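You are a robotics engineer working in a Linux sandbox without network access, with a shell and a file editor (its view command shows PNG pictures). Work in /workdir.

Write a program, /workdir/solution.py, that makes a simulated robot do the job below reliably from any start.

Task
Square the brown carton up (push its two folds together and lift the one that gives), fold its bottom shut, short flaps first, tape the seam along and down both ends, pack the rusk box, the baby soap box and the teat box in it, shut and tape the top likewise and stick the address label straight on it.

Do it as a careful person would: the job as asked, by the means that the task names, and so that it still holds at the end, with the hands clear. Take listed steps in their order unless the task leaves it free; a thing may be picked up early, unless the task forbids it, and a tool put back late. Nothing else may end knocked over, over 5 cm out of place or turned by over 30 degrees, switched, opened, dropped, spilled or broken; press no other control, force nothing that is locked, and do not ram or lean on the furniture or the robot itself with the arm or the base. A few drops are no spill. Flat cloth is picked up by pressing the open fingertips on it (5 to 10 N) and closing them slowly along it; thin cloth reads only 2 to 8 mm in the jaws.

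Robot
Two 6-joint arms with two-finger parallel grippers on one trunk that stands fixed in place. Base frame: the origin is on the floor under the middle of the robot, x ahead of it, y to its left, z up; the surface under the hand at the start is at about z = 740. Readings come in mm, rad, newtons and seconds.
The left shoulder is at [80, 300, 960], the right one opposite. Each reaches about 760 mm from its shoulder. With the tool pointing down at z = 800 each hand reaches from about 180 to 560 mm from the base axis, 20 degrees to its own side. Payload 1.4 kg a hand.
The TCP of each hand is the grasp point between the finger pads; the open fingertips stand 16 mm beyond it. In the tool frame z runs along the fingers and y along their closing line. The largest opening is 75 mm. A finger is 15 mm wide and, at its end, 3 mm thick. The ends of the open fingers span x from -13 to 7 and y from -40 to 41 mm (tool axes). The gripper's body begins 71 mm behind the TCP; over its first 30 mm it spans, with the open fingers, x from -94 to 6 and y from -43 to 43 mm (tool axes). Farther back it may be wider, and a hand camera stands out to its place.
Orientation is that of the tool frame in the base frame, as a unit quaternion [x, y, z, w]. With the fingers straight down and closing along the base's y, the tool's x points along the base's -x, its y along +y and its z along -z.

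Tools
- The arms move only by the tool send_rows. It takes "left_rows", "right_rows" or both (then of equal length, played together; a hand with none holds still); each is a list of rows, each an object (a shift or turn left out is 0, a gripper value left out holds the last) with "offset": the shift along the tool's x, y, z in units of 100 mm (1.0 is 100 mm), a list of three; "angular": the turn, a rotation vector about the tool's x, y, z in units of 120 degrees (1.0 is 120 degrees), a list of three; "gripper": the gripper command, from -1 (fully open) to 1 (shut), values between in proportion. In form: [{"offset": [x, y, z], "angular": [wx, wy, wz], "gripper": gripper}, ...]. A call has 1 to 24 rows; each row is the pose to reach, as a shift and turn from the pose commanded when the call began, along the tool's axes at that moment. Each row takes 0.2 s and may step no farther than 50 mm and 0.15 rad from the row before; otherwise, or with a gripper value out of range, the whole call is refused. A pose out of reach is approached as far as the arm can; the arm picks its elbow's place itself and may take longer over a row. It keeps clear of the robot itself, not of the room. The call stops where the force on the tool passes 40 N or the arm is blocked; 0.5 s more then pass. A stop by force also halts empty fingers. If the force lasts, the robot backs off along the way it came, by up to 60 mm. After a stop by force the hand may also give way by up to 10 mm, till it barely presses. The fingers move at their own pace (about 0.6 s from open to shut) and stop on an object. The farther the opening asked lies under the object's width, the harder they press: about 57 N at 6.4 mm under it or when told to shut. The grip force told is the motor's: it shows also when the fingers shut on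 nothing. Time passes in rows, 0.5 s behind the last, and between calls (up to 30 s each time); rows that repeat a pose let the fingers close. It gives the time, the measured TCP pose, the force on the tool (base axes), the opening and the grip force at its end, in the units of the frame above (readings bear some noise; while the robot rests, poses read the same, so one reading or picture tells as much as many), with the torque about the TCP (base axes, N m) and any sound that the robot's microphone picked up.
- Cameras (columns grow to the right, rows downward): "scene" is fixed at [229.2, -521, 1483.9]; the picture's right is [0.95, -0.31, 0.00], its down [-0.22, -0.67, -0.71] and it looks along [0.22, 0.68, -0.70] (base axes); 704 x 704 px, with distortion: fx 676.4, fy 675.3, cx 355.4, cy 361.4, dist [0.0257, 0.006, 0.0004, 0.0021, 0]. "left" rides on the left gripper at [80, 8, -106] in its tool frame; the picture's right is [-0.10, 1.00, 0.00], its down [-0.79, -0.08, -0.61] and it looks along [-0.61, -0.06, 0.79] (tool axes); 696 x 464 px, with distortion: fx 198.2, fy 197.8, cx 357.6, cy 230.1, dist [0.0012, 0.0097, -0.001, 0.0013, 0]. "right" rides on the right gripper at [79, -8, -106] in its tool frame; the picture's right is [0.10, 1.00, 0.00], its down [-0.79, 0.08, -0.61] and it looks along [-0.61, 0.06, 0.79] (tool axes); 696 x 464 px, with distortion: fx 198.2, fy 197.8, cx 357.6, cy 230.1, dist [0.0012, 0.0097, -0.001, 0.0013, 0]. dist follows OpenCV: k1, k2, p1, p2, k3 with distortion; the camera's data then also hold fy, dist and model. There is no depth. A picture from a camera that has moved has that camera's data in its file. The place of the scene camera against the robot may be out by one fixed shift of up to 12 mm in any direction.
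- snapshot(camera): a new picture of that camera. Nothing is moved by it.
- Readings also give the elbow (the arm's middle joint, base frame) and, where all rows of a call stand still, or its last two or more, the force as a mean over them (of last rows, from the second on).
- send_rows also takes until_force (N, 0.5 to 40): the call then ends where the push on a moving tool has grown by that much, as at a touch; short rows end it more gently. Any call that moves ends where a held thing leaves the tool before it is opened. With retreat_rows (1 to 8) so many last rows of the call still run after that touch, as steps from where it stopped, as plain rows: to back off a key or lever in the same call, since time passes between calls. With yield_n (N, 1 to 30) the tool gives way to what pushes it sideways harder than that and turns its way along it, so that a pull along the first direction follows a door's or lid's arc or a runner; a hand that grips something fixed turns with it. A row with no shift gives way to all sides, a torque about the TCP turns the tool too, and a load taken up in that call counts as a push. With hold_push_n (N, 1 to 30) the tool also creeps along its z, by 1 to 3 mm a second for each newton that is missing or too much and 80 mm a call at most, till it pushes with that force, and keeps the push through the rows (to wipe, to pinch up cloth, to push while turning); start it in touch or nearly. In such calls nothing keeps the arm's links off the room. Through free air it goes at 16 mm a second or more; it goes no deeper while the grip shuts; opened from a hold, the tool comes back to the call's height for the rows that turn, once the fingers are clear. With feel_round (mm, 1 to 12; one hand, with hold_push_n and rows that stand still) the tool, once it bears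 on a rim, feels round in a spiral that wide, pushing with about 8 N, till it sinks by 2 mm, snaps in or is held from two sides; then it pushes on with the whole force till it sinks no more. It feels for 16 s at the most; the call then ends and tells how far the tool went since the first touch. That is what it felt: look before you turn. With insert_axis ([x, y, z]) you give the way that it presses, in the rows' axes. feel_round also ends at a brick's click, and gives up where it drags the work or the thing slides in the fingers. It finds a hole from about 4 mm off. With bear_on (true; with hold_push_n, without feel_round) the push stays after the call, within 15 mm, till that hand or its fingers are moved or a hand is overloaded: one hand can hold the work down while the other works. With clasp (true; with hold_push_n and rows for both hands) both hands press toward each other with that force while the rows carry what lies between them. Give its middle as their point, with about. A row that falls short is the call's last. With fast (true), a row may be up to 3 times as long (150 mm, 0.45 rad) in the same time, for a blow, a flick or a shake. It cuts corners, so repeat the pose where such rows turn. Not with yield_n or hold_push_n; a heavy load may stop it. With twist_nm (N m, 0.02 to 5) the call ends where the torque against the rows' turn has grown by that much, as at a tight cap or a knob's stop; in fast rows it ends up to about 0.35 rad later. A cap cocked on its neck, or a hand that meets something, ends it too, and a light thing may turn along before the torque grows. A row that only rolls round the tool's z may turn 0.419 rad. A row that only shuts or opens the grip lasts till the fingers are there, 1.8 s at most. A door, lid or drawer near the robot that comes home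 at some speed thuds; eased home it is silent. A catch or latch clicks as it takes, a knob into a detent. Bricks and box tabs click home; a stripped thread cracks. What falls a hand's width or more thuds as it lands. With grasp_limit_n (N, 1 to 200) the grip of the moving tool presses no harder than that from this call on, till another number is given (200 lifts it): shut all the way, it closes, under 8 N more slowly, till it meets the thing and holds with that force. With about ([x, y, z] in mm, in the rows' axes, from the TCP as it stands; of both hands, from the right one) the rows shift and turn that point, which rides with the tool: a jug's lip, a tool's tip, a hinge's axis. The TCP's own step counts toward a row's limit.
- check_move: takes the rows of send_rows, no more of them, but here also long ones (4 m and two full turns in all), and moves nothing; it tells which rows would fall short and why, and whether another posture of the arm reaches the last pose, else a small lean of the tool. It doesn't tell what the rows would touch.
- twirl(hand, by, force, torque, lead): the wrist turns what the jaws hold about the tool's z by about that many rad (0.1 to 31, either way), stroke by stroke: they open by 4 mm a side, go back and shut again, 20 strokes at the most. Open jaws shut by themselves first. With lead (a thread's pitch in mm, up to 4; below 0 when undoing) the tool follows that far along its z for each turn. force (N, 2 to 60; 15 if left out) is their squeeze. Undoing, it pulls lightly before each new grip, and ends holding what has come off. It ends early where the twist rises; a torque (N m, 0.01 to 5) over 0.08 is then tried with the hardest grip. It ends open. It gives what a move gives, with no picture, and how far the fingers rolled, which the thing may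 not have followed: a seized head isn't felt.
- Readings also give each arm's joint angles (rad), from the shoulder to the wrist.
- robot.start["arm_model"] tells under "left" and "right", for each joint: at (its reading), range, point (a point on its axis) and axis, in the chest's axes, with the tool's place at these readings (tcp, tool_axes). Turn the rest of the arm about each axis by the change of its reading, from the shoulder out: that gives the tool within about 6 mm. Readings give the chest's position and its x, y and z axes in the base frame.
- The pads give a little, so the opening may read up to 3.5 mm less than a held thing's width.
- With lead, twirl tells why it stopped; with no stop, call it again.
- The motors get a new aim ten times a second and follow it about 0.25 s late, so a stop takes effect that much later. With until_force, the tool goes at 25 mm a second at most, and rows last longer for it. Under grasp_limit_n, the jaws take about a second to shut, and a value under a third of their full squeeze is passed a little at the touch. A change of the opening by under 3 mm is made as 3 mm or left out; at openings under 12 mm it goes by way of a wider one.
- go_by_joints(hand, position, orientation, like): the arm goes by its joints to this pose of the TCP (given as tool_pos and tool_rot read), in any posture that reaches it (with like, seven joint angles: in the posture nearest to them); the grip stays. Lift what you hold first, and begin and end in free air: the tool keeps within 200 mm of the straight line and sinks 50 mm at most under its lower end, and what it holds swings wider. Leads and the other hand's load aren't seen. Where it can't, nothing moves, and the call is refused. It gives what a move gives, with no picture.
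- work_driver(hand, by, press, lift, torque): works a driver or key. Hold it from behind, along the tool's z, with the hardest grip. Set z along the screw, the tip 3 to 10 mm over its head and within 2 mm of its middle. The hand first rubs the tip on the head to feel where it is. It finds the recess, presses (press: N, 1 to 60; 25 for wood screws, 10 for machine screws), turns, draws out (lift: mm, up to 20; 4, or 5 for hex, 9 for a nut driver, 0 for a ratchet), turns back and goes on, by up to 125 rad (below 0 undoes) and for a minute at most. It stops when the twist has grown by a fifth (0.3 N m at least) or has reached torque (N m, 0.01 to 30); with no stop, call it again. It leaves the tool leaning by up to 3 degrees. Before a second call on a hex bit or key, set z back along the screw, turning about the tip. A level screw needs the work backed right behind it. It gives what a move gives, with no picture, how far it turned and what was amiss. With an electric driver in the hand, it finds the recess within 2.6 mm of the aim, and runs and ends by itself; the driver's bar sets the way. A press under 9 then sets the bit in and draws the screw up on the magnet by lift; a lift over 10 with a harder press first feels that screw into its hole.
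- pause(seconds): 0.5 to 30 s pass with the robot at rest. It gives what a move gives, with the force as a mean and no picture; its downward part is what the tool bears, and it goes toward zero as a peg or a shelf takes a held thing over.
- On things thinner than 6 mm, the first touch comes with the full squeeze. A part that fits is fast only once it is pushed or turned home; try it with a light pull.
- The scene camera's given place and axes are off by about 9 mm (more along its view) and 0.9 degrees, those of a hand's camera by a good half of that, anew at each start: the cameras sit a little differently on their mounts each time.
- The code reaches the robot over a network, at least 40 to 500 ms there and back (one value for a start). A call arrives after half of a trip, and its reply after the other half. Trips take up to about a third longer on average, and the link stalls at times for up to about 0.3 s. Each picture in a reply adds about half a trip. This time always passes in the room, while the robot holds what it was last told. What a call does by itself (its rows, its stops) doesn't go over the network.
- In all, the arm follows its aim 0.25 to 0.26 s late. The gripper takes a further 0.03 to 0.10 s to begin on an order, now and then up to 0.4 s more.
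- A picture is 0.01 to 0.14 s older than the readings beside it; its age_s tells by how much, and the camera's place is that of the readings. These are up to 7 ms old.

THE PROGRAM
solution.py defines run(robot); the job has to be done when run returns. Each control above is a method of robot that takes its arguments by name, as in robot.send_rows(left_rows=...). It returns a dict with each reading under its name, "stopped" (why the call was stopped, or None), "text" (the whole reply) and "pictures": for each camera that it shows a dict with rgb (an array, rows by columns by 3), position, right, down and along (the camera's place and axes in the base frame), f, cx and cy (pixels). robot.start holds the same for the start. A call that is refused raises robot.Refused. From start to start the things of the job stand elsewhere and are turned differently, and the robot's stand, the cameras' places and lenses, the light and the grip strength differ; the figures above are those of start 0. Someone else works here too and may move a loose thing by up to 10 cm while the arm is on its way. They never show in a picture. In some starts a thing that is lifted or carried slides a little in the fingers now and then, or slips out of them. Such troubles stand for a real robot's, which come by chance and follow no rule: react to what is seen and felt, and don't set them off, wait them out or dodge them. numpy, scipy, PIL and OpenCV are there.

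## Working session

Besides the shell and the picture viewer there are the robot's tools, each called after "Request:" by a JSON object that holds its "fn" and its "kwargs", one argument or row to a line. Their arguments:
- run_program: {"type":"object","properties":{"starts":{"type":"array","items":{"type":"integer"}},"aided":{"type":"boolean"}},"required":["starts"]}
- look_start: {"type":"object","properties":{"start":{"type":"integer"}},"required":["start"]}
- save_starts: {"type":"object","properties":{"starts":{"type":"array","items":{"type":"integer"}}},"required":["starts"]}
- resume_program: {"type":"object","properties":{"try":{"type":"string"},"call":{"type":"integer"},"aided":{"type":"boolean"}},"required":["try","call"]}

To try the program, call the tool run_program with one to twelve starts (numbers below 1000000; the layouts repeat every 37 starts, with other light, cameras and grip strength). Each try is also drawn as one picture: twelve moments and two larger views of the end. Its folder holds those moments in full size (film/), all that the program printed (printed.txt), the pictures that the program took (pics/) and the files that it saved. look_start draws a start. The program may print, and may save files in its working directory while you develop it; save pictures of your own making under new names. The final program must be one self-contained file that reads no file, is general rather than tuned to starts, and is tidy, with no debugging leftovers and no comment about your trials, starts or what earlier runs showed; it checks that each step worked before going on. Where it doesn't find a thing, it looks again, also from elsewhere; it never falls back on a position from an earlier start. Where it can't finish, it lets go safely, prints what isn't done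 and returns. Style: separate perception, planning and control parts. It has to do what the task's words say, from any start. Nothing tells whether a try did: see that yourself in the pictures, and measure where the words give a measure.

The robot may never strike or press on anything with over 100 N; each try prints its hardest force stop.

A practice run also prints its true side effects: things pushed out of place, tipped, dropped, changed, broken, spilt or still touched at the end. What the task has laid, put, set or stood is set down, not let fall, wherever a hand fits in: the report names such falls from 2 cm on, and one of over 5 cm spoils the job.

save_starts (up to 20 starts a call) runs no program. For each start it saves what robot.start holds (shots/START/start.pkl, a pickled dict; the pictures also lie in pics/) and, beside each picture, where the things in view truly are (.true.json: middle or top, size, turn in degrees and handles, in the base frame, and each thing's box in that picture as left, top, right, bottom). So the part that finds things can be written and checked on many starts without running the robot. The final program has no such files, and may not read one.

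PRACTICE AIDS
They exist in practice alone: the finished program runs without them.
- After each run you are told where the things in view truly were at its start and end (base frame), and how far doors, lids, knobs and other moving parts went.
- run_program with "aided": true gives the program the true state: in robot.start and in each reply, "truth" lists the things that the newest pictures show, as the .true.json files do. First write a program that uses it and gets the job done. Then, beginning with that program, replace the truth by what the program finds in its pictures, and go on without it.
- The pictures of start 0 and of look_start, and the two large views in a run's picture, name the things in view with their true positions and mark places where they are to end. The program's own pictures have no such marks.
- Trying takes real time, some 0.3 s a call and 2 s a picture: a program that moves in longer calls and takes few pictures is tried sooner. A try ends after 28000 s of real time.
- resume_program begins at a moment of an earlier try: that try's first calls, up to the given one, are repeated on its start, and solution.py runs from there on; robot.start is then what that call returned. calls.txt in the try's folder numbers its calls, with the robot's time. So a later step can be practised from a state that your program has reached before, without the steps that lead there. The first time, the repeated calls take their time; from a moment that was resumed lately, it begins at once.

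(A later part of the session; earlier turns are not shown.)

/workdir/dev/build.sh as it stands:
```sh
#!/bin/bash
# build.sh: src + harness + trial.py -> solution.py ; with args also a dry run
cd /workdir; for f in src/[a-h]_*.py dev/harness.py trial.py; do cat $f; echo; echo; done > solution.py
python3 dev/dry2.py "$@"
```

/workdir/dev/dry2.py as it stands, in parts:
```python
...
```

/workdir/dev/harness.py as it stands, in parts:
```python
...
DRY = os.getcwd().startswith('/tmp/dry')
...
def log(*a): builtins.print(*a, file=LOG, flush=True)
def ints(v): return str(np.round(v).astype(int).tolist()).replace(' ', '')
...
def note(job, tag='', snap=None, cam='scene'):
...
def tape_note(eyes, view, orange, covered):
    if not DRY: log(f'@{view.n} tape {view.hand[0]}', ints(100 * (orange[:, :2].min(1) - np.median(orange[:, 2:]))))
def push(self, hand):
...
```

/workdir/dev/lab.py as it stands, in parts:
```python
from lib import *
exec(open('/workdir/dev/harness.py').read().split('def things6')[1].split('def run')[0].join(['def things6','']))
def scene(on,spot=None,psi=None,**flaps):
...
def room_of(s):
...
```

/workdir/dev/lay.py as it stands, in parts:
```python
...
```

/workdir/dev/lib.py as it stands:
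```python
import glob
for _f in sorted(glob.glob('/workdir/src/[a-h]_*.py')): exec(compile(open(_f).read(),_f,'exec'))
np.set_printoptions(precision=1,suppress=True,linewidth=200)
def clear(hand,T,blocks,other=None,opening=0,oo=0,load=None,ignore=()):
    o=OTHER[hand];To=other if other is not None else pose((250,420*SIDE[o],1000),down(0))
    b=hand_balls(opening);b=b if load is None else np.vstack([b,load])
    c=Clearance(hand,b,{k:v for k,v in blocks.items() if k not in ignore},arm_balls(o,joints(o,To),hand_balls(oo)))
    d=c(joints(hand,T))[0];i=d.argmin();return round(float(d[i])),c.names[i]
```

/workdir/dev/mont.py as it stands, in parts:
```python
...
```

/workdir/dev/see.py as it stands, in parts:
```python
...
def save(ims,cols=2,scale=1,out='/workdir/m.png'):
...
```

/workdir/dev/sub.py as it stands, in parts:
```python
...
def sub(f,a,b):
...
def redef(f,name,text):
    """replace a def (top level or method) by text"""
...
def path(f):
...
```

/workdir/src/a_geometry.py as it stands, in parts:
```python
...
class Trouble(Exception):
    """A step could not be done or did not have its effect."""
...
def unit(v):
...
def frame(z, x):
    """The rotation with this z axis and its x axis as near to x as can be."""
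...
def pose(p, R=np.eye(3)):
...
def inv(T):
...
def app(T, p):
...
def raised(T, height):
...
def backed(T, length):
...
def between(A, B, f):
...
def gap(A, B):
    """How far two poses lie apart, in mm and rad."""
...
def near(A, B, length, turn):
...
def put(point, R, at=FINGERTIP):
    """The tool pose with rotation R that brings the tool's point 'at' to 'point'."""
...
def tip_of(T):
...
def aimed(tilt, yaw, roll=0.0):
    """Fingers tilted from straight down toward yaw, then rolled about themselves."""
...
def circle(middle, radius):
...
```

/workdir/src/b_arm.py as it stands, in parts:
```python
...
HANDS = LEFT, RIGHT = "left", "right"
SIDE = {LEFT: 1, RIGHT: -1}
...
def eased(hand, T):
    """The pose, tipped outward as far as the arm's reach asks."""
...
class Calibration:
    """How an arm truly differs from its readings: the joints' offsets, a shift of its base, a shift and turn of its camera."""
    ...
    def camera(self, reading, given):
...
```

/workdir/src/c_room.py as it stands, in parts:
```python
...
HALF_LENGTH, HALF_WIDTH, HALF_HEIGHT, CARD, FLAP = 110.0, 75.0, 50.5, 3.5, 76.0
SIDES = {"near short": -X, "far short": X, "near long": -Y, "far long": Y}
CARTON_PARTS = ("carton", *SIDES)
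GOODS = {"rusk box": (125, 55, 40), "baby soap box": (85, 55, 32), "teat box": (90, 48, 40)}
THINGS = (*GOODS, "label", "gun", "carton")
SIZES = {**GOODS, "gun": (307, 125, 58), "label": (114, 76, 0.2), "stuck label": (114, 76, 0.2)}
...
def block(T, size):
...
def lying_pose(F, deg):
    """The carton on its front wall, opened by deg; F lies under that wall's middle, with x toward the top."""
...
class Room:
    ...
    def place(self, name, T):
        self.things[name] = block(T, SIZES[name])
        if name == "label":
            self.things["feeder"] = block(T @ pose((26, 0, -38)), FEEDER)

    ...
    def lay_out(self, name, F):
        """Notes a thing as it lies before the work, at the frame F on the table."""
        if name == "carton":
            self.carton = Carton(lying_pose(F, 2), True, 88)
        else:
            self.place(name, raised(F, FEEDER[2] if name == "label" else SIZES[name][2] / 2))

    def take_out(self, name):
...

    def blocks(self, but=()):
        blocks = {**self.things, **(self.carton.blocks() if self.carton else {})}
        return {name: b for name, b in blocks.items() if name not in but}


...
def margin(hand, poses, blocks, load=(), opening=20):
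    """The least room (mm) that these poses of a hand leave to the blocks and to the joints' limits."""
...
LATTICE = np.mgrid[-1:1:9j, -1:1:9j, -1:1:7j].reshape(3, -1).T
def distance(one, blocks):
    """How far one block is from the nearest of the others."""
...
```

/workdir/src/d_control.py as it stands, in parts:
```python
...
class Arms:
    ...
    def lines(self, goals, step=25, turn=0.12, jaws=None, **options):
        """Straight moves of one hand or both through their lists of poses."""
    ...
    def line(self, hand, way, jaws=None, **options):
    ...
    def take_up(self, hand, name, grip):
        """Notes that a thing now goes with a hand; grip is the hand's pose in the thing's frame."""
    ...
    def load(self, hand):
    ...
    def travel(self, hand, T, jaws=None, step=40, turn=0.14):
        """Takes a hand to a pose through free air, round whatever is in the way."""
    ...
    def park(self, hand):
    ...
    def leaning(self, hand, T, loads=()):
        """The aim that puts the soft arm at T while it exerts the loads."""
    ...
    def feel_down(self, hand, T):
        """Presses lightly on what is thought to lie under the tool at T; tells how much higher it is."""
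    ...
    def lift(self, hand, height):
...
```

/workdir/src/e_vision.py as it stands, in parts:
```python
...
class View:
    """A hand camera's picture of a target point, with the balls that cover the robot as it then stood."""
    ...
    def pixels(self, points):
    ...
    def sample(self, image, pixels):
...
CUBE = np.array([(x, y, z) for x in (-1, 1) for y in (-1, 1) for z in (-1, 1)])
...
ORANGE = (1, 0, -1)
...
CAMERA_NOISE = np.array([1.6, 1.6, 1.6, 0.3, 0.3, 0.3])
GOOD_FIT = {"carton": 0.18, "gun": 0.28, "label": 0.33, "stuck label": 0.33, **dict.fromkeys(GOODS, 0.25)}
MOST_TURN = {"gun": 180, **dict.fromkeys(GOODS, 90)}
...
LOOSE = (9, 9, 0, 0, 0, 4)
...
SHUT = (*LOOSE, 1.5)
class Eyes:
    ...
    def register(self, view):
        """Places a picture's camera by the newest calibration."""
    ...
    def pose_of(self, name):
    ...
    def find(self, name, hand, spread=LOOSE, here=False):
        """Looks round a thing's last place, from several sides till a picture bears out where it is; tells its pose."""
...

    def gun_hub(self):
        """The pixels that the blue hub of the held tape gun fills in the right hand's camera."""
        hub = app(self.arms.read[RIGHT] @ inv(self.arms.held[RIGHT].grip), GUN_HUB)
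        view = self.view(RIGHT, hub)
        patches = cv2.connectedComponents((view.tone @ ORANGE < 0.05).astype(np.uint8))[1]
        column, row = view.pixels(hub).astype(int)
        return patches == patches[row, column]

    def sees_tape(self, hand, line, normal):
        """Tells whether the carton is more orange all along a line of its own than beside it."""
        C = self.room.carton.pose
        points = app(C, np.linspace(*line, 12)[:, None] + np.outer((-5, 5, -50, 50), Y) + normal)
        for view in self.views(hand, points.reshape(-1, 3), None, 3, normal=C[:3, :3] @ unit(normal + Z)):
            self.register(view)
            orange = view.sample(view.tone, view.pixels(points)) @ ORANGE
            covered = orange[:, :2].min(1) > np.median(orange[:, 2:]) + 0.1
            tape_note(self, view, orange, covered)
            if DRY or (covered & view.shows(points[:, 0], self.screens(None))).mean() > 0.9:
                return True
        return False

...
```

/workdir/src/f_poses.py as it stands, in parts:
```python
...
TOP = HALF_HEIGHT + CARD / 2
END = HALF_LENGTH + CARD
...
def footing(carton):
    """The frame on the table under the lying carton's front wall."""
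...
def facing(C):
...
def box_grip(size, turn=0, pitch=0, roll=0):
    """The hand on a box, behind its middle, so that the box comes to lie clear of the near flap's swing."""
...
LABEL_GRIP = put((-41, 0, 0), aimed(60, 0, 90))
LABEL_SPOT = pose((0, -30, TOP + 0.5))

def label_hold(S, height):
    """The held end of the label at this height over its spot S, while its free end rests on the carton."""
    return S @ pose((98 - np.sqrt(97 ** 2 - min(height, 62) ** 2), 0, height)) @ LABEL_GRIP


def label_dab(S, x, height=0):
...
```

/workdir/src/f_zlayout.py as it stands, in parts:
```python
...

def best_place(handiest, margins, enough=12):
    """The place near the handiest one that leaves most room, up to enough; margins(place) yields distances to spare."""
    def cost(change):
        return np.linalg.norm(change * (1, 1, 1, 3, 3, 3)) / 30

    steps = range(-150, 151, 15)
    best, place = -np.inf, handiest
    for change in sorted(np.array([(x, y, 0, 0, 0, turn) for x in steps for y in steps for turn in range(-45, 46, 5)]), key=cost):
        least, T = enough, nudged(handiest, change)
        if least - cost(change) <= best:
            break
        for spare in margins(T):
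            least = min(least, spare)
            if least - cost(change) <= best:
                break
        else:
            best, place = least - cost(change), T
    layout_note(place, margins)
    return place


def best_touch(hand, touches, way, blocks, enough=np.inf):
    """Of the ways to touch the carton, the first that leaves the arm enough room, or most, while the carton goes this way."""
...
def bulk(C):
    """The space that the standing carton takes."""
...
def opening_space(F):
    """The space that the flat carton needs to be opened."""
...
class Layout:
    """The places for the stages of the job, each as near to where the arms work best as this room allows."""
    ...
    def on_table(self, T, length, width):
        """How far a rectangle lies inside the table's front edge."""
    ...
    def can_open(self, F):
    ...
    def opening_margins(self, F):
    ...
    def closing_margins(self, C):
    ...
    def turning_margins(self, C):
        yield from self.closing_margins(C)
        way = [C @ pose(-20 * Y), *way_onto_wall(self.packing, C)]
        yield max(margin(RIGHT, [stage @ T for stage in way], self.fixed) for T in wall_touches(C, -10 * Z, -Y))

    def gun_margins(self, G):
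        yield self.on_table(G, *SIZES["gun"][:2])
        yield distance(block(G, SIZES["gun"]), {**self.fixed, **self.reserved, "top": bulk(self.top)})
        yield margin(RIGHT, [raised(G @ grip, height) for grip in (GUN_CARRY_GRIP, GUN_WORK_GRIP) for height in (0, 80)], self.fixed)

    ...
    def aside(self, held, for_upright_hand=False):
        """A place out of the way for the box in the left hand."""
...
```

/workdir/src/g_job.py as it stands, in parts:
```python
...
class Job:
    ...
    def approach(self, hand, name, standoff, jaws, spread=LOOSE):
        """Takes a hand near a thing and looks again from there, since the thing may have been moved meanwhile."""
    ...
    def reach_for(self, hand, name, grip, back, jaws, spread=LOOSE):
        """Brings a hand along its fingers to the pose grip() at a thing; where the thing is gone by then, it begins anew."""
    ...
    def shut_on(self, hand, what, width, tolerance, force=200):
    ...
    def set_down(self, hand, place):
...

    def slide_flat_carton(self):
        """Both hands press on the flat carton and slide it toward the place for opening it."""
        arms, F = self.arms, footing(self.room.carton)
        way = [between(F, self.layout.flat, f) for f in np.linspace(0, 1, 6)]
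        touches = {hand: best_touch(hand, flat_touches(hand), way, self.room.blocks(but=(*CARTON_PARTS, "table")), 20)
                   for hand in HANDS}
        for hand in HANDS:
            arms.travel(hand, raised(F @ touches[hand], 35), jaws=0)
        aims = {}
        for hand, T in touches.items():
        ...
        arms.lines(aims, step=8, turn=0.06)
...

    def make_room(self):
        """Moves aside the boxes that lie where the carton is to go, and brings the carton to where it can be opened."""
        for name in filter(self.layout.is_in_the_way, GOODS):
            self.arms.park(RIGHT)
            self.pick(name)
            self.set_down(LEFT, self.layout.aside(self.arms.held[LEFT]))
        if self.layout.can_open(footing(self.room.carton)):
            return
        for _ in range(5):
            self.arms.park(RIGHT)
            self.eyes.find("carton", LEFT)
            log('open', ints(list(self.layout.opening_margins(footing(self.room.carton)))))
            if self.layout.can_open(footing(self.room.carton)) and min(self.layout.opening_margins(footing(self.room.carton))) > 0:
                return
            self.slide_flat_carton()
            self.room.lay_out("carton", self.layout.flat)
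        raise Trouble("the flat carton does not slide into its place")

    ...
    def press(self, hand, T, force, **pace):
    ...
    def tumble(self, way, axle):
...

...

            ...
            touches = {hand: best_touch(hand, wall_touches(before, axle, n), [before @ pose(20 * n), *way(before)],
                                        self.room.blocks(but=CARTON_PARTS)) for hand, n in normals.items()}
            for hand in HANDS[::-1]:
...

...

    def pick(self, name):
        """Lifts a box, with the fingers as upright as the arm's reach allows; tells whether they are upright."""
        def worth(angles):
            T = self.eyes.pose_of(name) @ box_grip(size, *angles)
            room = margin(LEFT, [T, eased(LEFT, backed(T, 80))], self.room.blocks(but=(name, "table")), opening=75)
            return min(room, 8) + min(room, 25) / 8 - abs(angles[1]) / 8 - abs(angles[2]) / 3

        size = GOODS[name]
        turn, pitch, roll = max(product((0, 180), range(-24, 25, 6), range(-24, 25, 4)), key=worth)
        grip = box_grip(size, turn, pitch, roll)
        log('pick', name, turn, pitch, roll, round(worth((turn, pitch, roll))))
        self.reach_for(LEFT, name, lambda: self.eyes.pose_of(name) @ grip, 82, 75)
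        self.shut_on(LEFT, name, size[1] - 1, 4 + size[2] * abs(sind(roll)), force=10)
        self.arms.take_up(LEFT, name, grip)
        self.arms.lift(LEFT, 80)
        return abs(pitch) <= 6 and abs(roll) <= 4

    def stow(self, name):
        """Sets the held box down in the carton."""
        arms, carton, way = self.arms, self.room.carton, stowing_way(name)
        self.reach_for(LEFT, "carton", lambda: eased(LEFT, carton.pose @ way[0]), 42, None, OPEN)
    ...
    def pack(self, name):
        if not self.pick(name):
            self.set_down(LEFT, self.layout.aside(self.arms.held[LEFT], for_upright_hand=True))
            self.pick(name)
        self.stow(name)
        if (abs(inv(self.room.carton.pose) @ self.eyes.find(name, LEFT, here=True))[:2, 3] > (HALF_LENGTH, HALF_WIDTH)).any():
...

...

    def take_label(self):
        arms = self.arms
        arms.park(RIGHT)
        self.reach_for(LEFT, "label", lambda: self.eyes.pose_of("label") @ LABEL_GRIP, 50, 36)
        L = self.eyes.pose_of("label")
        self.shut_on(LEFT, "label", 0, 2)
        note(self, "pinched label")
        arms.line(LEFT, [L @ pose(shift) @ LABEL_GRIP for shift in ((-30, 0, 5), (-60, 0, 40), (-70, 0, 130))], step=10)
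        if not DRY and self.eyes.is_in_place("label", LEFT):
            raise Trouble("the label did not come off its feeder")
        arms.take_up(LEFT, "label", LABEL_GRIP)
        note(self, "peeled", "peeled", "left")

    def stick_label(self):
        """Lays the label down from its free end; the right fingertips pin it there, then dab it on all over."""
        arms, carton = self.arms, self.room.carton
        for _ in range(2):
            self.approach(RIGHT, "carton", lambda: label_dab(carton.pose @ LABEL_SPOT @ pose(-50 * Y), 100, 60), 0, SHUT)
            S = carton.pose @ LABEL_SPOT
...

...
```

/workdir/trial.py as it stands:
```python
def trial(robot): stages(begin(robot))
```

```bash
cd /workdir && cat src/b_arm.py; grep -n '^def \|^[A-Z_, ]* = ' src/a_geometry.py | cut -c1-110
```

```text
# --------------------------------------------------------------- arm model

HANDS = LEFT, RIGHT = "left", "right"
SIDE = {LEFT: 1, RIGHT: -1}
OTHER = {LEFT: RIGHT, RIGHT: LEFT}
UPPER_ARM, FOREARM, WRIST, HAND, HAND_OFFSET, SHOULDER_OFFSET = 264.0, 252.2, 74.0, 166.3, 44.0, 20.0
ELBOW_BEND = 0.2404
JOINT_LOW = np.array([-2.583, -1.536, ELBOW_BEND, -1.536, 0.035, -2.059])
JOINT_HIGH = np.array([3.019, 2.059, 3.054, 1.536, 3.107, 2.059])
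EASY_LOW = np.array([-1.6, -0.25, 0.68, -1.36, 0.21, -1.88])      # free of the limits and of the robot's own body
EASY_HIGH = np.array([1.25, 1.88, 2.4, 1.36, 2.93, 1.88])
JOINT_STIFFNESS = np.array([300, 300, 300, 14, 14.5, 12.0])     # N m per rad


def arm_base(hand):
    return np.array([60.0, 300.0 * SIDE[hand], 960.0])


def joints(hand, T):
    """Joint angles for a tool pose; beyond the reach the elbow reads under its limit."""
    side, x, z = SIDE[hand], T[:3, 0], T[:3, 2]
    wrist = T[:3, 3] - HAND * z - HAND_OFFSET * x - arm_base(hand)
    azimuth = np.arctan2(wrist[1], wrist[0])
    out = np.array([np.cos(azimuth), np.sin(azimuth), 0.0])
    across = np.array([-out[1], out[0], 0.0])
    pitch = (np.arctan2(z @ out, z[2]) + 1.07) % (2 * np.pi) - 1.07
    link = np.sin(pitch) * out + np.cos(pitch) * Z
    span = wrist - WRIST * link - SHOULDER_OFFSET * out
    length = np.linalg.norm(span)
    elbow = np.arccos(np.clip((length ** 2 - UPPER_ARM ** 2 - FOREARM ** 2) / (2 * UPPER_ARM * FOREARM), -1, 1))
    shoulder = np.arctan2(span @ out, span[2]) - np.arctan2(FOREARM * np.sin(elbow), UPPER_ARM + FOREARM * np.cos(elbow))
    elbow += ELBOW_BEND - max(0.0, length - UPPER_ARM - FOREARM) / 100
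    x0 = np.cross(across, link)
    roll = np.arctan2(x @ np.cross(z, x0), x @ x0)
    return np.array([-side * azimuth, shoulder, elbow, pitch - shoulder - elbow,
                     np.pi / 2 + side * np.arcsin(np.clip(z @ across, -1, 1)), -side * roll])


def chain(hand, q):
    """Tool poses, joint axes and points on these axes for rows of joint angles."""
    q, side = np.asarray(q, float)[..., None], SIDE[hand]
    azimuth, yaw, roll = -side * q[..., 0, :], side * (q[..., 4, :] - np.pi / 2), -side * q[..., 5, :]
    out = np.cos(azimuth) * X + np.sin(azimuth) * Y
    across = np.cos(azimuth) * Y - np.sin(azimuth) * X
    upper, fore, link = (np.sin(a) * out + np.cos(a) * Z for a in (
        q[..., 1, :], q[..., 1, :] + q[..., 2, :] - ELBOW_BEND, q[..., 1:4, :].sum(-2)))
    base = arm_base(hand) + 0 * out
    shoulder = base + SHOULDER_OFFSET * out
    elbow = shoulder + UPPER_ARM * upper
    wrist = elbow + FOREARM * fore
    hub = wrist + WRIST * link
    z = np.cos(yaw) * link + np.sin(yaw) * across
    x0 = np.cross(across, link)
    x = np.cos(roll) * x0 + np.sin(roll) * np.cross(z, x0)
    T = np.zeros(out.shape[:-1] + (4, 4))
    T[..., :3, :] = np.stack([x, np.cross(z, x), z, hub + HAND * z + HAND_OFFSET * x], -1)
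    T[..., 3, 3] = 1
    axes = np.stack([0 * out - side * Z, across, across, across, -side * x0, -side * z], -2)
    return T, axes, np.stack([base, shoulder, elbow, wrist, hub, hub], -2)


def tool_pose(hand, q):
    return chain(hand, q)[0]


def leeway(hand, T):
    """The least room (rad) that a joint has left in this pose; below 0 it is out of reach."""
    q = joints(hand, T)
    return min((q - JOINT_LOW).min(), (JOINT_HIGH - q).min())


def is_easy(hand, T):
    q = joints(hand, T)
    return ((EASY_LOW < q) & (q < EASY_HIGH)).all()


def tipped_outward(hand, T):
    """The pose with the fingers tipped ever farther away from the shoulder."""
    across = np.cross(T[:3, 3] - arm_base(hand), Z)
    return (pose(T[:3, 3], rot(across, deg) @ T[:3, :3]) for deg in range(0, 45, 2))


def eased(hand, T):
    """The pose, tipped outward as far as the arm's reach asks."""
    return next((E for E in tipped_outward(hand, T) if leeway(hand, E) > 0.15), T)


def jacobian(hand, q, point):
    """Metres that a point of the tool moves for each rad of each joint (6 x 3)."""
    _, axes, points = chain(hand, q)
    return np.cross(axes, np.asarray(point, float) - points) / 1000


def wind_up(hand, q, loads):
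    """How far the joints' aims must lie beyond q for the tool to exert loads [(force, point)]."""
    return sum((jacobian(hand, q, p) @ np.asarray(f, float) for f, p in loads), np.zeros(6)) / JOINT_STIFFNESS


class Calibration:
    """How an arm truly differs from its readings: the joints' offsets, a shift of its base, a shift and turn of its camera."""

    SPREAD = np.array([0.5, 0.6, 0.8, 3.5, 2, 2, 2, 2, 2, 3.5, 3.5, 3.5, 0.35, 0.35, 0.35])

    def __init__(self, hand, errors=np.zeros(15)):
        self.hand, self.errors, self.offsets = hand, errors, np.radians(errors[:6])
        home = pose(arm_base(hand) + 220 * X, down())
        self.shift = errors[6:9] + (home - tool_pose(hand, joints(hand, home) + self.offsets))[:3, 3]

    def nudged(self, change):
        return Calibration(self.hand, self.errors + change)

    def true(self, reading):
        return moved(tool_pose(self.hand, joints(self.hand, reading) + self.offsets), self.shift)

    def camera(self, reading, given):
        return self.true(reading) @ inv(reading) @ given @ nudged(np.eye(4), self.errors[9:])

    def command(self, T):
        """What to command for the true pose T; at a joint's limit only the fingertips' place is made good."""
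        for T in tipped_outward(self.hand, T):
            q = joints(self.hand, moved(T, -self.shift)) - self.offsets
            if q[2] > ELBOW_BEND + 0.15:
                break
        for _ in range(8):
            command = tool_pose(self.hand, np.clip(q, JOINT_LOW + 0.02, JOINT_HIGH - 0.02))
            miss = tip_of(T) - tip_of(self.true(command))
            if np.linalg.norm(miss) < 0.2:
                break
            q = joints(self.hand, moved(command, miss))
        if np.linalg.norm(miss) > 8:
            raise Trouble(f"out of the {self.hand} arm's reach")
        return command


def hand_balls(opening):
    """The hand as rows of x, y, z and radius in the tool frame."""
    balls = []
    for z, thick, x0 in ((15, 1.5, -8), (5, 3.5, -13), (-10, 6.5, -20), (-25, 12, -33), (-40, 18, -52), (-55, 24, -78)):
        for x in np.linspace(x0, 7, 2 if z > -20 else 4):
            balls += [(x, side * (opening / 2 + y), z, 0) for side in (-1, 1) for y in (0, thick)]
    balls += [(x, y, z, 0) for z in (-71, -101) for x in np.linspace(-94, 6, 5) for y in np.linspace(-50, 50, 5)]
    balls += [(-44, 0, z, 35) for z in (-120, -145, -170)] + [(x, 0, x / 6 - 125, 6) for x in (10, 35, 60)]
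    return np.array(balls + [(84, 0, -112, 20)], float)


def arm_balls(hand, q, tool_balls):
    """Centres (rows of q x balls x 3) and radii of the balls that cover a hand and its arm."""
    T, axes, points = chain(hand, np.atleast_2d(q))
    wrist_motor = points[:, None, 4] + 53 * SIDE[hand] * axes[:, None, 4]
    elbow_housing = 0.85 * points[:, None, 2] + 0.15 * points[:, None, 3]
    centres = [tool_balls[:, :3] @ T[:, :3, :3].transpose(0, 2, 1) + T[:, None, :3, 3], wrist_motor, elbow_housing]
    radii = [tool_balls[:, 3], [36, 85]]
    for joint, radius, parts in ((1, 45, np.linspace(0.4, 1, 5)), (2, 40, np.linspace(0.3, 1, 6)), (3, 40, np.linspace(0, 1, 3))):
        a, b = points[:, None, joint], points[:, None, joint + 1]
        centres.append(a + (b - a) * parts[:, None])
        radii.append(np.full(len(parts), radius))
    return np.concatenate(centres, 1), np.concatenate(radii)
27:X, Y, Z = np.eye(3)
28:FINGERTIP = np.array([0.0, 0.0, 16.0])
31:def unit(v):
36:def sind(deg):
40:def cosd(deg):
44:def wrap(deg, period=360):
48:def heading(v):
52:def toward(deg):
56:def rot(axis, deg):
60:def rotvec(R):
64:def frame(z, x):
71:def pose(p, R=np.eye(3)):
72:    T = np.eye(4)
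77:def inv(T):
81:def app(T, p):
85:def moved(T, shift):
89:def raised(T, height):
93:def backed(T, length):
97:def nudged(T, change):
102:def change_from(A, B):
106:def between(A, B, f):
111:def gap(A, B):
116:def near(A, B, length, turn):
120:def put(point, R, at=FINGERTIP):
125:def tip_of(T):
129:def down(yaw=0.0):
134:def aimed(tilt, yaw, roll=0.0):
140:def middle_of(points):
144:def rectangle(middle, length, width):
148:def circle(middle, radius):
```

```bash
cd /workdir && sed -n '40,60p' dev/see.py; ls runs/092_start15/pics | sed -n '1,4p'; ls runs/092_start15/pics | wc -l; cat > /tmp/tp.py <<'E'
import sys; sys.path.insert(0,'/workdir/dev')
from see import *
import re,subprocess
def view_at(run,n,hand):
    d=f'/workdir/runs/{run}'; st=pickle.load(open(f'{d}/st/{n}.pkl','rb'))
    rgb=cv2.imread(f'{d}/v/{n}.png')[:,:,::-1]
    for f in glob.glob(f'{d}/pics/*_{hand}.png'):
        if (cv2.imread(f)[:,:,::-1]==rgb).all(): break
    else: return None,None
    p=json.load(open(f[:-3]+'json')); p['rgb']=rgb
    v=View(p,hand,None,None,None)
    cal=Calibration(hand,st['errors'][hand]); v.camera=cal.camera(st['command'][hand],v.given)
    return v,st
out=[];data=[]
for l in subprocess.getoutput("grep 'tape r' runs/08[5-9]*/log.txt runs/09*/log.txt").split('\n'):
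    run=l.split('/')[1]; n=int(re.search(r'@(\d+)',l)[1]); val=int(l.split(',')[5])
    if val>22: continue
    v,st=view_at(run,n,RIGHT)
    if v is None: print('nopic',run,n); continue
    C=st['carton']['pose']
    P=app(C,np.stack(np.broadcast_arrays(END+1,np.arange(-80,81,.5)[None],np.arange(TOP+5,TOP-70,-.5)[:,None]),-1))
    im=v.sample(v.rgb.copy(),v.pixels(P)); a=im[30:74,140:180].reshape(-1,3).mean(0); b=np.r_[im[30:74,50:90],im[30:74,230:270]].reshape(-1,3).mean(0)
    e=app(inv(C),v.camera[:3,3])-(END,0,TOP)
    print(run,n,val,a.round(),b.round(),e.round())
    out.append(np.clip(im*(110/im.mean()),0,255).astype(np.uint8))
save(out,4)
E
python3 /tmp/tp.py
```

```text
    d=glob.glob(f'/workdir/runs/{run}')[0];st=pickle.load(open(sorted(glob.glob(f'{d}/v/{call}_{(name or "")[:4]}*.pkl'))[-1],'rb'))
    e=eyes_at(0);e.room.things=st['things']
    if st['carton']: e.room.carton=Carton(None,0);e.room.carton.__dict__.update(st['carton'])
    for h in HANDS: e.arms.calibration[h]=Calibration(h,st['errors'][h])
    e.doubt=st['doubt'];rgb=cv2.imread(f'{d}/v/{call}.png')[:,:,::-1].copy()
    v=View(dict(rgb=rgb,position=X,along=Z,right=X,f=1,cx=0,cy=0),None,None,None,None);vars(v).update(st['view']);v.truth=st['truth'];v.args=st['args'];v.st=st
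    return e,v
000_left.json
000_left.png
000_right.json
000_right.png
304
086_start3 208 20 [80. 50. 24.] [70. 50. 30.] [ 103. -198.  202.]
088_start3 232 22 [82. 51. 24.] [72. 52. 31.] [ 104. -199.  199.]
092_start0 285 13 [100.  69.  41.] [88. 67. 42.] [  93. -200.  197.]
092_start1 281 19 [66. 40. 20.] [58. 41. 24.] [ 91. -83. 176.]
092_start15 274 6 [77. 48. 29.] [68. 48. 29.] [ 92. -89. 157.]
092_start15 277 4 [87. 58. 37.] [70. 49. 30.] [ 55. -96. 165.]
092_start15 279 5 [86. 56. 36.] [70. 49. 30.] [  69. -110.  153.]
092_start15 348 9 [91. 58. 35.] [79. 56. 35.] [ 89. -90. 157.]
092_start15 417 13 [89. 55. 31.] [78. 55. 34.] [ 85. -96. 155.]
092_start2 272 7 [72. 46. 26.] [62. 44. 26.] [  94. -196.  195.]
092_start2 278 20 [57. 36. 17.] [56. 40. 24.] [ -4. -63. 195.]
092_start33 281 9 [77. 51. 31.] [62. 45. 27.] [  89. -198.  199.]
```

View /workdir/m.png

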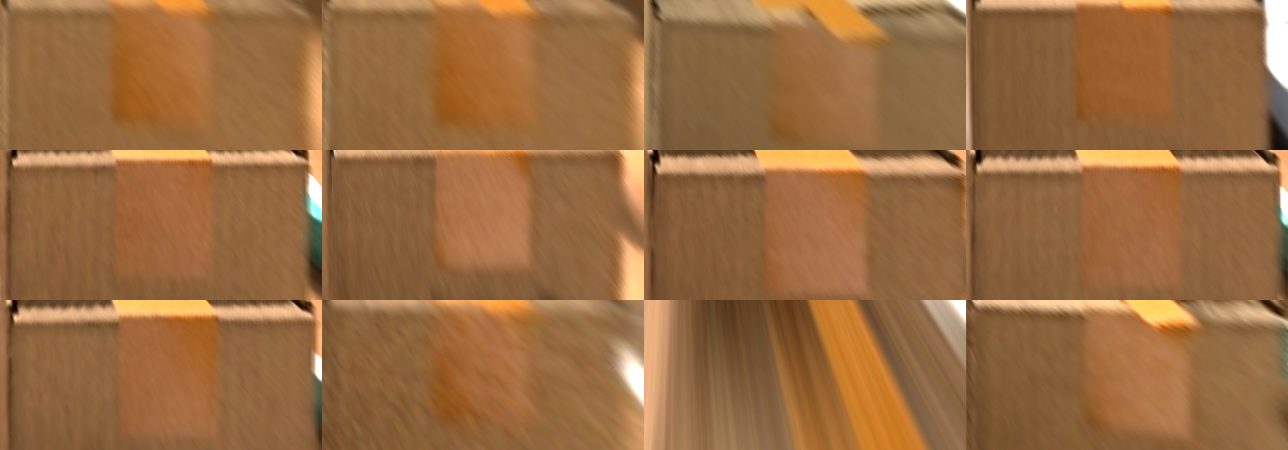

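```bash
cd /workdir && python3 dev/mont.py runs/092_start{0,10}/peeled.png runs/092_start{0,11}/above.png -c 2 -s 0.75
```

```text
(no output)
```

View /workdir/m.png

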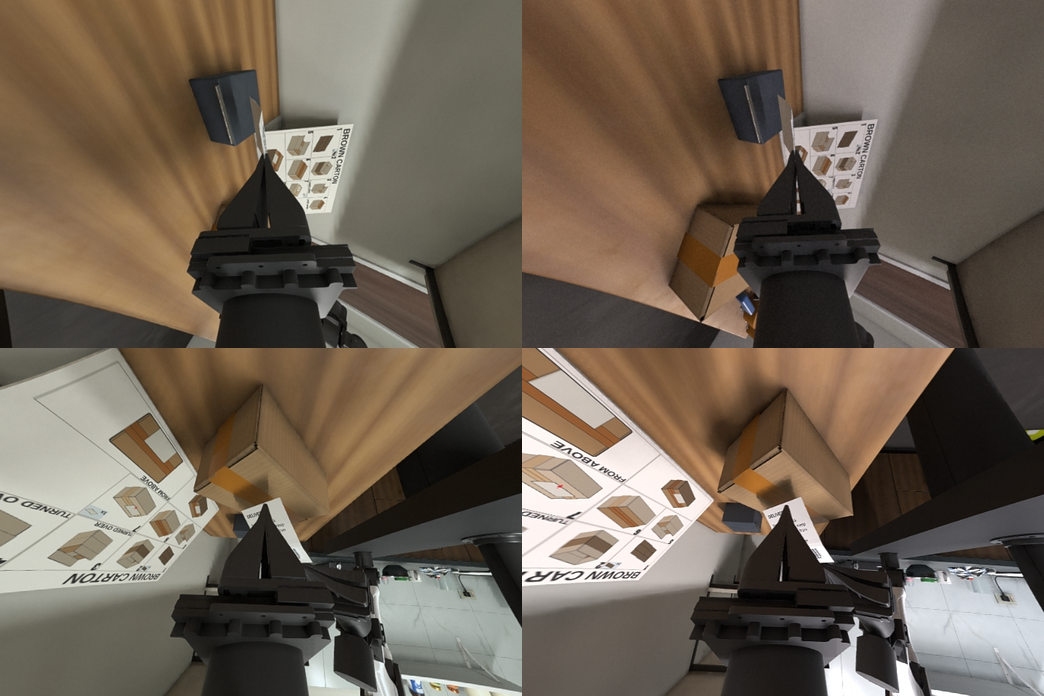

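```bash
cd /workdir && cp -r src /tmp/src_092 && cat dev/sub.py && cat > /tmp/e1.py <<'E'
import sys; sys.path.insert(0,'/workdir/dev')
from sub import *
sub('c','''        self.things[name] = block(T, SIZES[name])
        if name == "label":''','''        if name == "carton":
            self.carton.pose = T
        else:
            self.things[name] = block(T, SIZES[name])
        if name == "label":''')
sub('c','''    def blocks(self, but=()):
        blocks = {**self.things, **(self.carton.blocks() if self.carton else {})}
''','''    def blocks(self, but=()):
        blocks = {**self.things, **(self.carton.blocks() if self.carton and "carton" not in but else {})}
''')
sub('c','''CARTON_PARTS = ("carton", *SIDES)
''','')
sub('g','self.room.blocks(but=CARTON_PARTS)','self.room.blocks(but=("carton",))')
redef('f','flat_touches','''def pad_touches(hand, T, point):
    """Ways for a hand's pads to bear from above on a point of a thing at T; all in the thing's frame."""
    return [inv(T) @ put(app(T, point), aimed(tilt, yaw - 90 * SIDE[hand], roll))
            for yaw in (0, -20, 20, -40, 40, -60, 60) for tilt in (15, 25, 35) for roll in (-90, 90)]


# Where the fingertips bear to slide the flat carton, and the packed one.
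FLAT_POINTS = dict(zip(HANDS, app(inv(lying_pose(np.eye(4), 2)), [(-20, 70, 8), (75, -120, 8)])))
LID_POINTS = {LEFT: (-85, 50, TOP), RIGHT: (85, -50, TOP)}
''')
redef('g','slide_flat_carton','''    def drag(self, name, goal, points, force):
        """Fingertips press on a thing, each hand's at its point, and take it over the table toward a goal."""
        arms, start, aims = self.arms, self.eyes.pose_of(name), {}
        way = [between(start, goal, f) for f in np.linspace(0, 1, 6)]
        touches = {hand: best_touch(hand, pad_touches(hand, goal, point), way, self.room.blocks(but=(name, "table")), 20)
                   for hand, point in points.items()}
        for hand, T in touches.items():
            arms.travel(hand, eased(hand, raised(start @ T, 35)), jaws=0)
        for hand, T in touches.items():
            higher = arms.feel_down(hand, start @ T) * (not DRY)
            log('higher', hand, round(higher, 1))
            path = [raised(G @ T, higher) for G in way]
            pull = 0.45 * unit(tip_of(path[-1]) - tip_of(path[0]))
            aims[hand] = [arms.leaning(hand, U, [(force * (pull * (U is not path[0]) - Z), tip_of(U))]) for U in path]
        arms.lines(aims, step=8, turn=0.06)
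        self.room.place(name, goal)
        note(self, "slid", "slid" + name[:3])
        arms.lines({hand: [arms.read[hand], eased(hand, raised(arms.read[hand], 50))] for hand in points}, step=10)

    def slide(self, name, goal, is_fine, points, force, spread=LOOSE):
        """Drags a thing toward a goal till it is seen in a place that is fine."""
        for _ in range(4):
            self.drag(name, goal, points, force)
            self.arms.park(RIGHT)
            if is_fine(self.eyes.find(name, LEFT, spread)):
                return
        raise Trouble(f"the {name} does not slide into its place")
''')
redef('g','make_room','''    def make_room(self):
        """Moves aside the boxes that lie where the carton is to go, and brings the carton to where it can be opened."""
        def has_room(C):
            F = C @ inv(lying_pose(np.eye(4), 2))
            log('open', ints(list(layout.opening_margins(F))))
            return layout.can_open(F) and min(layout.opening_margins(F)) > 0

        layout = self.layout
        for name in filter(layout.is_in_the_way, GOODS):
            self.arms.park(RIGHT)
            self.pick(name)
            self.set_down(LEFT, layout.aside(self.arms.held[LEFT]))
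        if not layout.can_open(footing(self.room.carton)):
            self.arms.park(RIGHT)
            self.eyes.find("carton", LEFT)
            self.slide("carton", lying_pose(layout.flat, 2), has_room, FLAT_POINTS, 9)
''')
redef('g','pick','''    def pick(self, name):
        """Lifts a box, first sliding it out where it is hemmed in or too far for an upright hand."""
        def checked_grip():
            if layout.room_to_grip(name, self.eyes.pose_of(name), grip) < 0:
                raise Trouble(f"there is no room for the fingers round the {name}")
            return self.eyes.pose_of(name) @ grip

        def has_room(T):
            return layout.room_to_grip(name, T, layout.best_grip(name, T)) > 4

        layout, size = self.layout, GOODS[name]
        if not has_room(self.eyes.pose_of(name)) and not has_room(self.eyes.find(name, LEFT)):
            self.slide(name, layout.in_the_open(name), has_room, {LEFT: Z * size[2] / 2}, 5)
        grip = layout.best_grip(name, self.eyes.pose_of(name))
        log('pick', name, grip[2, :2].round(2), round(layout.room_to_grip(name, self.eyes.pose_of(name), grip)))
        self.reach_for(LEFT, name, checked_grip, 82, 75)
        self.shut_on(LEFT, name, size[1] - 1, 4 + size[2] * abs(grip[2, 1]), force=10)
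        self.arms.take_up(LEFT, name, grip)
        self.arms.lift(LEFT, 80)
''')
sub('g','''        if not self.pick(name):
            self.set_down(LEFT, self.layout.aside(self.arms.held[LEFT], for_upright_hand=True))
            self.pick(name)
''','''        self.pick(name)
''')
redef('g','take_label','''    def take_label(self):
        """Peels the label off its feeder, first sliding the carton out of the hand's way."""
        def has_room(C):
            return min(self.layout.labelling_margins(C)) > 5

        arms, C = self.arms, self.room.carton.pose
        arms.park(RIGHT)
        if not has_room(C):
            self.slide("carton", best_place(C, self.layout.labelling_margins, 25), has_room, LID_POINTS, 10, SHUT)
        self.reach_for(LEFT, "label", lambda: self.eyes.pose_of("label") @ LABEL_GRIP, 50, 36)
        self.shut_on(LEFT, "label", 0, 2)
        note(self, "pinched label")
        arms.line(LEFT, peeling_way(self.eyes.pose_of("label")), step=10)
        if not DRY and self.eyes.looks_white("label", LEFT):
            raise Trouble("the label did not come off its feeder")
        arms.take_up(LEFT, "label", LABEL_GRIP)
        note(self, "peeled", "peeled", "left")
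''')
redef('g','stick_label','''    def lay_label(self):
        """Lays the label down from its free end, where the right fingertips pin it while the left ones let go."""
        arms, carton = self.arms, self.room.carton
        for _ in range(2):
            self.approach(RIGHT, "carton", lambda: label_dab(carton.pose @ LABEL_SPOT @ pose(-50 * Y), 100, 60), 0, SHUT)
            S = carton.pose @ LABEL_SPOT
            arms.travel(LEFT, label_hold(S, 100))
        del arms.held[LEFT]
        note(self, "above", "above", "right")
        arms.line(LEFT, [label_hold(S, height) for height in (66, 50, 30, 14, 9)], step=6)
        note(self, "laid", "laid", "right")
        arms.line(RIGHT, label_dab(S, 45, 15))
        self.press(RIGHT, label_dab(S, 45), 6)
        arms.grip(LEFT, 14)
        arms.line(LEFT, [S @ pose(shift) @ LABEL_GRIP for shift in ((-19, 0, 9), (-60, 0, 14), (-80, 0, 60))], step=6)
        arms.park(LEFT)

    def stick_label(self):
        """Lays the label on the carton and dabs it on all over."""
        arms, carton = self.arms, self.room.carton
        if LEFT in arms.held:
            self.lay_label()
        else:
            self.approach(RIGHT, "carton", lambda: label_dab(carton.pose @ LABEL_SPOT, 25, 60), 50, SHUT)
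        S = carton.pose @ LABEL_SPOT
        for x in (25, 0, -25, -45):
            arms.line(RIGHT, [raised(arms.read[RIGHT], 14), label_dab(S, x, 14)], jaws=50)
            self.press(RIGHT, label_dab(S, x), 7)
        arms.line(RIGHT, label_dab(S, 0, 70))
        self.room.place("stuck label", S)
        if not near(self.eyes.find("stuck label", RIGHT), S, 30, 0.15):
            raise Trouble("the label is not straight on its spot")
''')
sub('f','''def label_hold(S, height):''','''def peeling_way(L):
    return [L @ pose(shift) @ LABEL_GRIP for shift in ((-30, 0, 5), (-60, 0, 40), (-70, 0, 130))]


def label_hold(S, height):''')
sub('e','''    def gun_hub(self):''','''    def looks_white(self, name, hand):
        """Tells from one picture, taken where the hand is, whether a label's place is lighter than its surroundings."""
        view = self.view(hand, self.pose_of(name)[:3, 3])
        self.register(view)
        points = app(self.pose_of(name), LATTICE * SIZES[name] / 3)
        log('white', np.median(view.sample(view.tone, view.pixels(points[None]))) - np.median(view.tone))
        return np.median(view.sample(view.tone, view.pixels(points[None]))) > np.median(view.tone) - 0.05

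    def gun_hub(self):''')
sub('e','''            orange = view.sample(view.tone, view.pixels(points)) @ ORANGE
            covered = orange[:, :2].min(1) > np.median(orange[:, 2:]) + 0.1
''','''            tones = view.sample(view.tone, view.pixels(points))
            # The first measure holds in any shade, the second under any sheen.
            orange = np.stack([tones @ ORANGE, np.log(np.maximum(np.exp(tones) @ (2, -1, -1), 1))], -1)
            covered = (orange[:, :2].min(1) > np.median(orange[:, 2:], (0, 1)) + 0.1).any(1)
''')
sub('e','"label": 0.33, "stuck','"label": 0.28, "stuck')
sub('/workdir/dev/harness.py',"ints(100 * (orange[:, :2].min(1) - np.median(orange[:, 2:]))))","ints(100 * (orange[::3, :2].min(1) - np.median(orange[:, 2:], (0, 1))).T))")
sub('fz','''def best_place(handiest, margins, enough=12):''','''def best_place(handiest, margins, enough=12, turns=range(-45, 46, 5)):''')
sub('fz','''for turn in range(-45, 46, 5)]), key=cost)''','''for turn in turns]), key=cost)''')
sub('fz','''        yield from self.closing_margins(C)
''','''        yield from self.closing_margins(C)
        yield min(distance(bulk(between(C, self.packing, f)), self.fixed) for f in (0.15, 0.3, 0.5))
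''')
sub('fz','''    def gun_margins(self, G):''','''    def labelling_margins(self, C):
        L, S, shut = self.fixed["label"][0], C @ LABEL_SPOT, block(C, (2 * END, 2 * (HALF_WIDTH + CARD), 2 * TOP))
        yield self.on_table(C, 170, 110)
        yield distance(shut, self.fixed) + 15
        yield margin(LEFT, [L @ LABEL_GRIP, backed(L @ LABEL_GRIP, 50), *peeling_way(L)], {"carton": shut}, opening=36)
        yield margin(LEFT, [label_hold(S, 100), label_hold(S, 9), backed(label_hold(S, 9), 90)], self.fixed)
        yield margin(RIGHT, [label_dab(S @ pose(-50 * Y), 100, 60), label_dab(S, -45)], self.fixed)

    def gun_margins(self, G):''')
redef('fz','aside','''    def aside(self, held):
        """A place out of the way for the box in the left hand."""
        def margins(T):
            yield self.on_table(T, *size[:2]) + 25
            yield distance(block(T, size), {**things, **self.reserved, "flat": opening_space(self.flat)})
            yield self.room_to_grip(held.name, T, held.grip)

        size, things = GOODS[held.name], self.room.blocks(but=("table",))
        return best_place(pose((600, 260, held.origin[2, 3]), held.origin[:3, :3]), margins, 22)

    def room_to_grip(self, name, T, grip):
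        return margin(LEFT, [T @ grip, eased(LEFT, backed(T @ grip, 80))], self.room.blocks(but=(name, "table")), opening=75)

    def best_grip(self, name, T):
        """The left hand's grip on a box at T, with the fingers as upright as there is room for."""
        def worth(angles):
            room = self.room_to_grip(name, T, box_grip(GOODS[name], *angles))
            return min(room, 8) + min(room, 25) / 8 - abs(angles[1]) / 8 - abs(angles[2]) / 3

        return box_grip(GOODS[name], *max(product((0, 180), (0, -6, 6), (0, -4, 4)), key=worth))

    def in_the_open(self, name):
        """A place that a box can be slid to, with room to grip it."""
        def margins(T):
            yield self.on_table(T, *size[:2]) + 15
            yield from (distance(block(between(start, T, f), size), things) / f for f in (1, 0.6, 0.3))
            yield max(self.room_to_grip(name, T, box_grip(size, turn)) for turn in (0, 180))

        size, start, things = GOODS[name], self.room.things[name][0], self.room.blocks(but=(name, "table"))
        return best_place(start, margins, 18, turns=(0,))
''')
E
python3 /tmp/e1.py && for s in 1 33; do S=$s dev/build.sh | grep -v 'stow\|push_flap\|roll_\|press:\|pinch:\|leave_long\|tumble\|raise_fold\|shut_on\|fold_\|feel\|open_folds\|bar_left\|carry\|^\[\|tape_seam\|lowered\|table \|hub\|^==' | cut -c1-150; done
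```

```text
import re
def sub(f,a,b):
    f=path(f)
    s=open(f).read();assert a in s,a;open(f,'w').write(s.replace(a,b))
def redef(f,name,text):
    """replace a def (top level or method) by text"""
    f=path(f)
    s=open(f).read();m=re.search(r'^( *)def '+name+r'\(.*?(?=^\1(?:def |class |[A-Z#@])|^\S|\Z)',s,re.S|re.M) if False else None
    L=s.split('\n');i=next(k for k,l in enumerate(L) if re.match(r' *def '+name+r'\(',l));ind=len(L[i])-len(L[i].lstrip())
    j=next((k for k in range(i+1,len(L)) if L[k].strip() and len(L[k])-len(L[k].lstrip())<=ind),len(L))
    while not L[j-1].strip(): j-=1
    open(f,'w').write('\n'.join(L[:i]+text.strip('\n').split('\n')+L[j:]))
def add(f,text):
    f=path(f);s=open(f).read().rstrip('\n');open(f,'w').write(s+'\n'+text.rstrip('\n')+'\n')
def path(f):
    import glob
    return f if '/' in f else sorted(glob.glob('/workdir/src/'+f[0]+'_*.py'))[len(f)>1 and f[1]=='z']
place open [370,-30] 180 [32,19,22,31]
place pack [360,-42] 185 [85,27]
place turn [420,-15] 138 [70,2,13,7,11,41,8,21]
place stan [390,0] 138 [14,28]
place clos [390,-102] 123 [103,11,7,12,17,48]
place gun_ [280,-440] 45 [296,20,24]
place home [28,-521] 147 [35,20]
pick rusk box [0. 0.] 53
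place marg [585,260] 68 [55,28,21]
pick baby soap box [0. 0.] 14
place marg [465,200] 55 [28,25,22]
higher left -0.0
higher right -0.0
open [32,19,22,31]
gun roll 0.05 0.0
gun roll 0.0 0.0
pick rusk box [0. 0.] 21
pick baby soap box [0. 0.] 44
pick teat box [0.1 0. ] 10
gun roll 0.0 0.0
place labe [390,-222] 123 [188,47,27,29,43]
higher left -0.0
higher right -0.0
gun roll 0.0 0.0
! let_go:1631 {'m': 0.18, 'l:rusk box': -18, 'l:baby soap box': -14, 'l:teat box': -14}
! set_down:1638 {'m': 0.18, 'l:rusk box': -5, 'l:baby soap box': -5}
! take_label:2096 {'m': 0.43, 'l:label': 0}
! lay_label:2108 {'m': 0.47, 'l:other arm': 6}
dry t 1038 cpu 75.5
place open [430,-75] 170 [18,35,66,45]
place pack [375,-72] 185 [17,82]
place turn [435,-60] 138 [12,46,28,41,18,52,60,25]
place stan [435,-60] 138 [40,14]
place clos [435,-87] 128 [28,17,16,17,23,61]
place gun_ [355,-410] 75 [160,20,65]
place home [113,-592] 147 [50,79]
pick rusk box [0. 0.] 29
place marg [555,155] 44 [29,46,24]
place marg [482,-22] 37 [88,62,102,204,29]
higher left -0.0
pick baby soap box [0. 0.] 29
place marg [465,110] 37 [-7,-8,7]
higher left -0.0
higher right -0.0
open [18,35,66,45]
gun roll 0.0 0.0
gun roll 0.0 0.0
pick rusk box [0. 0.] 24
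pick baby soap box [0. 0.] 22
place marg [538,118] 28 [26,66,122,296,24]
higher left -0.0
pick teat box [0. 0.] 24
gun roll 0.0 0.0
place labe [405,-207] 133 [96,80,25,34,29]
higher left -0.0
higher right -0.0
gun roll 0.0 0.0
! set_down:1636 {'m': 0.06, 'l:rusk box': -5}
! let_go:1631 {'m': 0.06, 'l:rusk box': -18, 'l:baby soap box': -14, 'l:teat box': -14}
! set_down:1638 {'m': 0.06, 'l:rusk box': -5, 'l:baby soap box': -5}
! drag:1721 {'m': 0.24, 'l:baby soap box': -15, 'l:teat box': -15}
! drag:1726 {'m': 0.31, 'l:baby soap box': -14, 'l:teat box': -14}
! drag:1729 {'m': 0.27, 'l:baby soap box': -13, 'l:teat box': -11}
! set_down:1635 {'m': 0.06}
! pick:2036 {'m': 0.23, 'l:baby soap box': -9}
! take_label:2096 {'m': 0.44, 'l:label': 0}
! lay_label:2108 {'m': 0.46, 'l:other arm': 6}
! move_gun:2137 {'m': 0.55, 'r:stuck label': 4}
dry t 1069 cpu 57.5
```

```bash
cd /workdir && cat > /tmp/e1.py <<'E'
import sys; sys.path.insert(0,'/workdir/dev')
from sub import *
sub('fz','''        """A place out of the way for the box in the left hand."""''','''        """A place out of the way for the box in the left hand, if possible one that an upright hand reaches."""''')
sub('fz','''            yield self.room_to_grip(held.name, T, held.grip)
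''','''            grip = inv(T) @ eased(LEFT, T @ held.grip)
            yield 22 - 60 * gap(grip, held.grip)[1]
            yield self.room_to_grip(held.name, T, grip)
''')
E
python3 /tmp/e1.py && for s in 33; do S=$s dev/build.sh | grep  'place m\|^pick\|dry t\|pick:\|set_down\|drag\|FAIL\|TROU' | cut -c1-150; done; S=0 dev/build.sh | tail -1
```

```text
pick rusk box [0. 0.] 29
place marg [555,155] 44 [29,46,22,24]
place marg [482,-22] 37 [88,62,102,204,29]
pick baby soap box [0. 0.] 29
place marg [675,200] 62 [72,12,1,3]
pick rusk box [0. 0.] 24
place marg [570,140] 62 [30,29,51,108,20]
TROUBLE @339 out of the left arm's reach pack:2052 pick:2032 slide:1736 drag:1727 leaning:676
place marg [570,140] 62 [30,29,51,108,20]
TROUBLE @348 out of the left arm's reach pack:2052 pick:2032 slide:1736 drag:1727 leaning:676
place marg [570,140] 62 [30,29,51,108,20]
TROUBLE @357 out of the left arm's reach pack:2052 pick:2032 slide:1736 drag:1727 leaning:676
place marg [570,140] 62 [30,29,51,108,20]
TROUBLE @366 out of the left arm's reach pack:2052 pick:2032 slide:1736 drag:1727 leaning:676
FAIL gave up pack the baby soap box
! set_down:1638 {'m': 0.17, 'l:worktop': 4}
! set_down:1640 {'m': 0.21, 'l:rusk box': -5, 'l:worktop': -2, 'l:baby soap box': -6}
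! drag:1723 {'m': -0.12, 'l:baby soap box': -15, 'l:worktop': 0}
! drag:1728 {'m': 0.31, 'l:baby soap box': -14}
! drag:1731 {'m': 0.61, 'l:baby soap box': -13}
dry t 703 cpu 53.4
dry t 926 cpu 27.5
```

```bash
cd /workdir && cat > dev/plan.py <<'E'
import sys; sys.path.insert(0,'/workdir/dev')
from lab import *
import lib
lib.layout_note=lambda T,m: print('place',m.__name__[:4],T[:2,3].round(),round(facing(T)),np.round(list(m(T))))
def plan_image(r,L,extra={}):
    im=np.full((760,560,3),255,np.uint8); px=lambda P:np.c_[P[:,0]*.6+20,280-P[:,1]*.6].astype(np.int32)
    def blk(b,c): cv2.polylines(im,[cv2.convexHull(px(app(b[0],CUBE*b[1])))],True,c,1,cv2.LINE_AA)
    for n,b in r.blocks(but=('table','shelves','corner shelf')).items(): blk(b,(0,0,0))
    for b,c in zip([*L.reserved.values(),bulk(L.top),opening_space(L.flat),block(L.gun_rest,SIZES['gun'])],[(255,0,0),(0,0,255),(0,160,0),(200,0,200),(0,180,180),(99,99,99)]): blk(b,c)
    for b in extra.values(): blk(b,(0,100,255))
    cv2.polylines(im,[px(app(r.things['label'][0],np.array([(300,375,0),(-320,375,0),(-320,-800,0)])))],False,(0,90,160),2)
    cv2.circle(im,tuple(px(np.array([[60,300]]))[0].tolist()),int(.6*530),(180,180,180))
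    return im
if __name__=='__main__':
    out=[]
    for s in sys.argv[1:]:
        r=room_of(int(s)); out.append(plan_image(r,Layout(r)))
    cv2.imwrite('/workdir/m.png',np.hstack(out))
E
python3 dev/plan.py 33 1 >/dev/null
```

```text
(no output)
```

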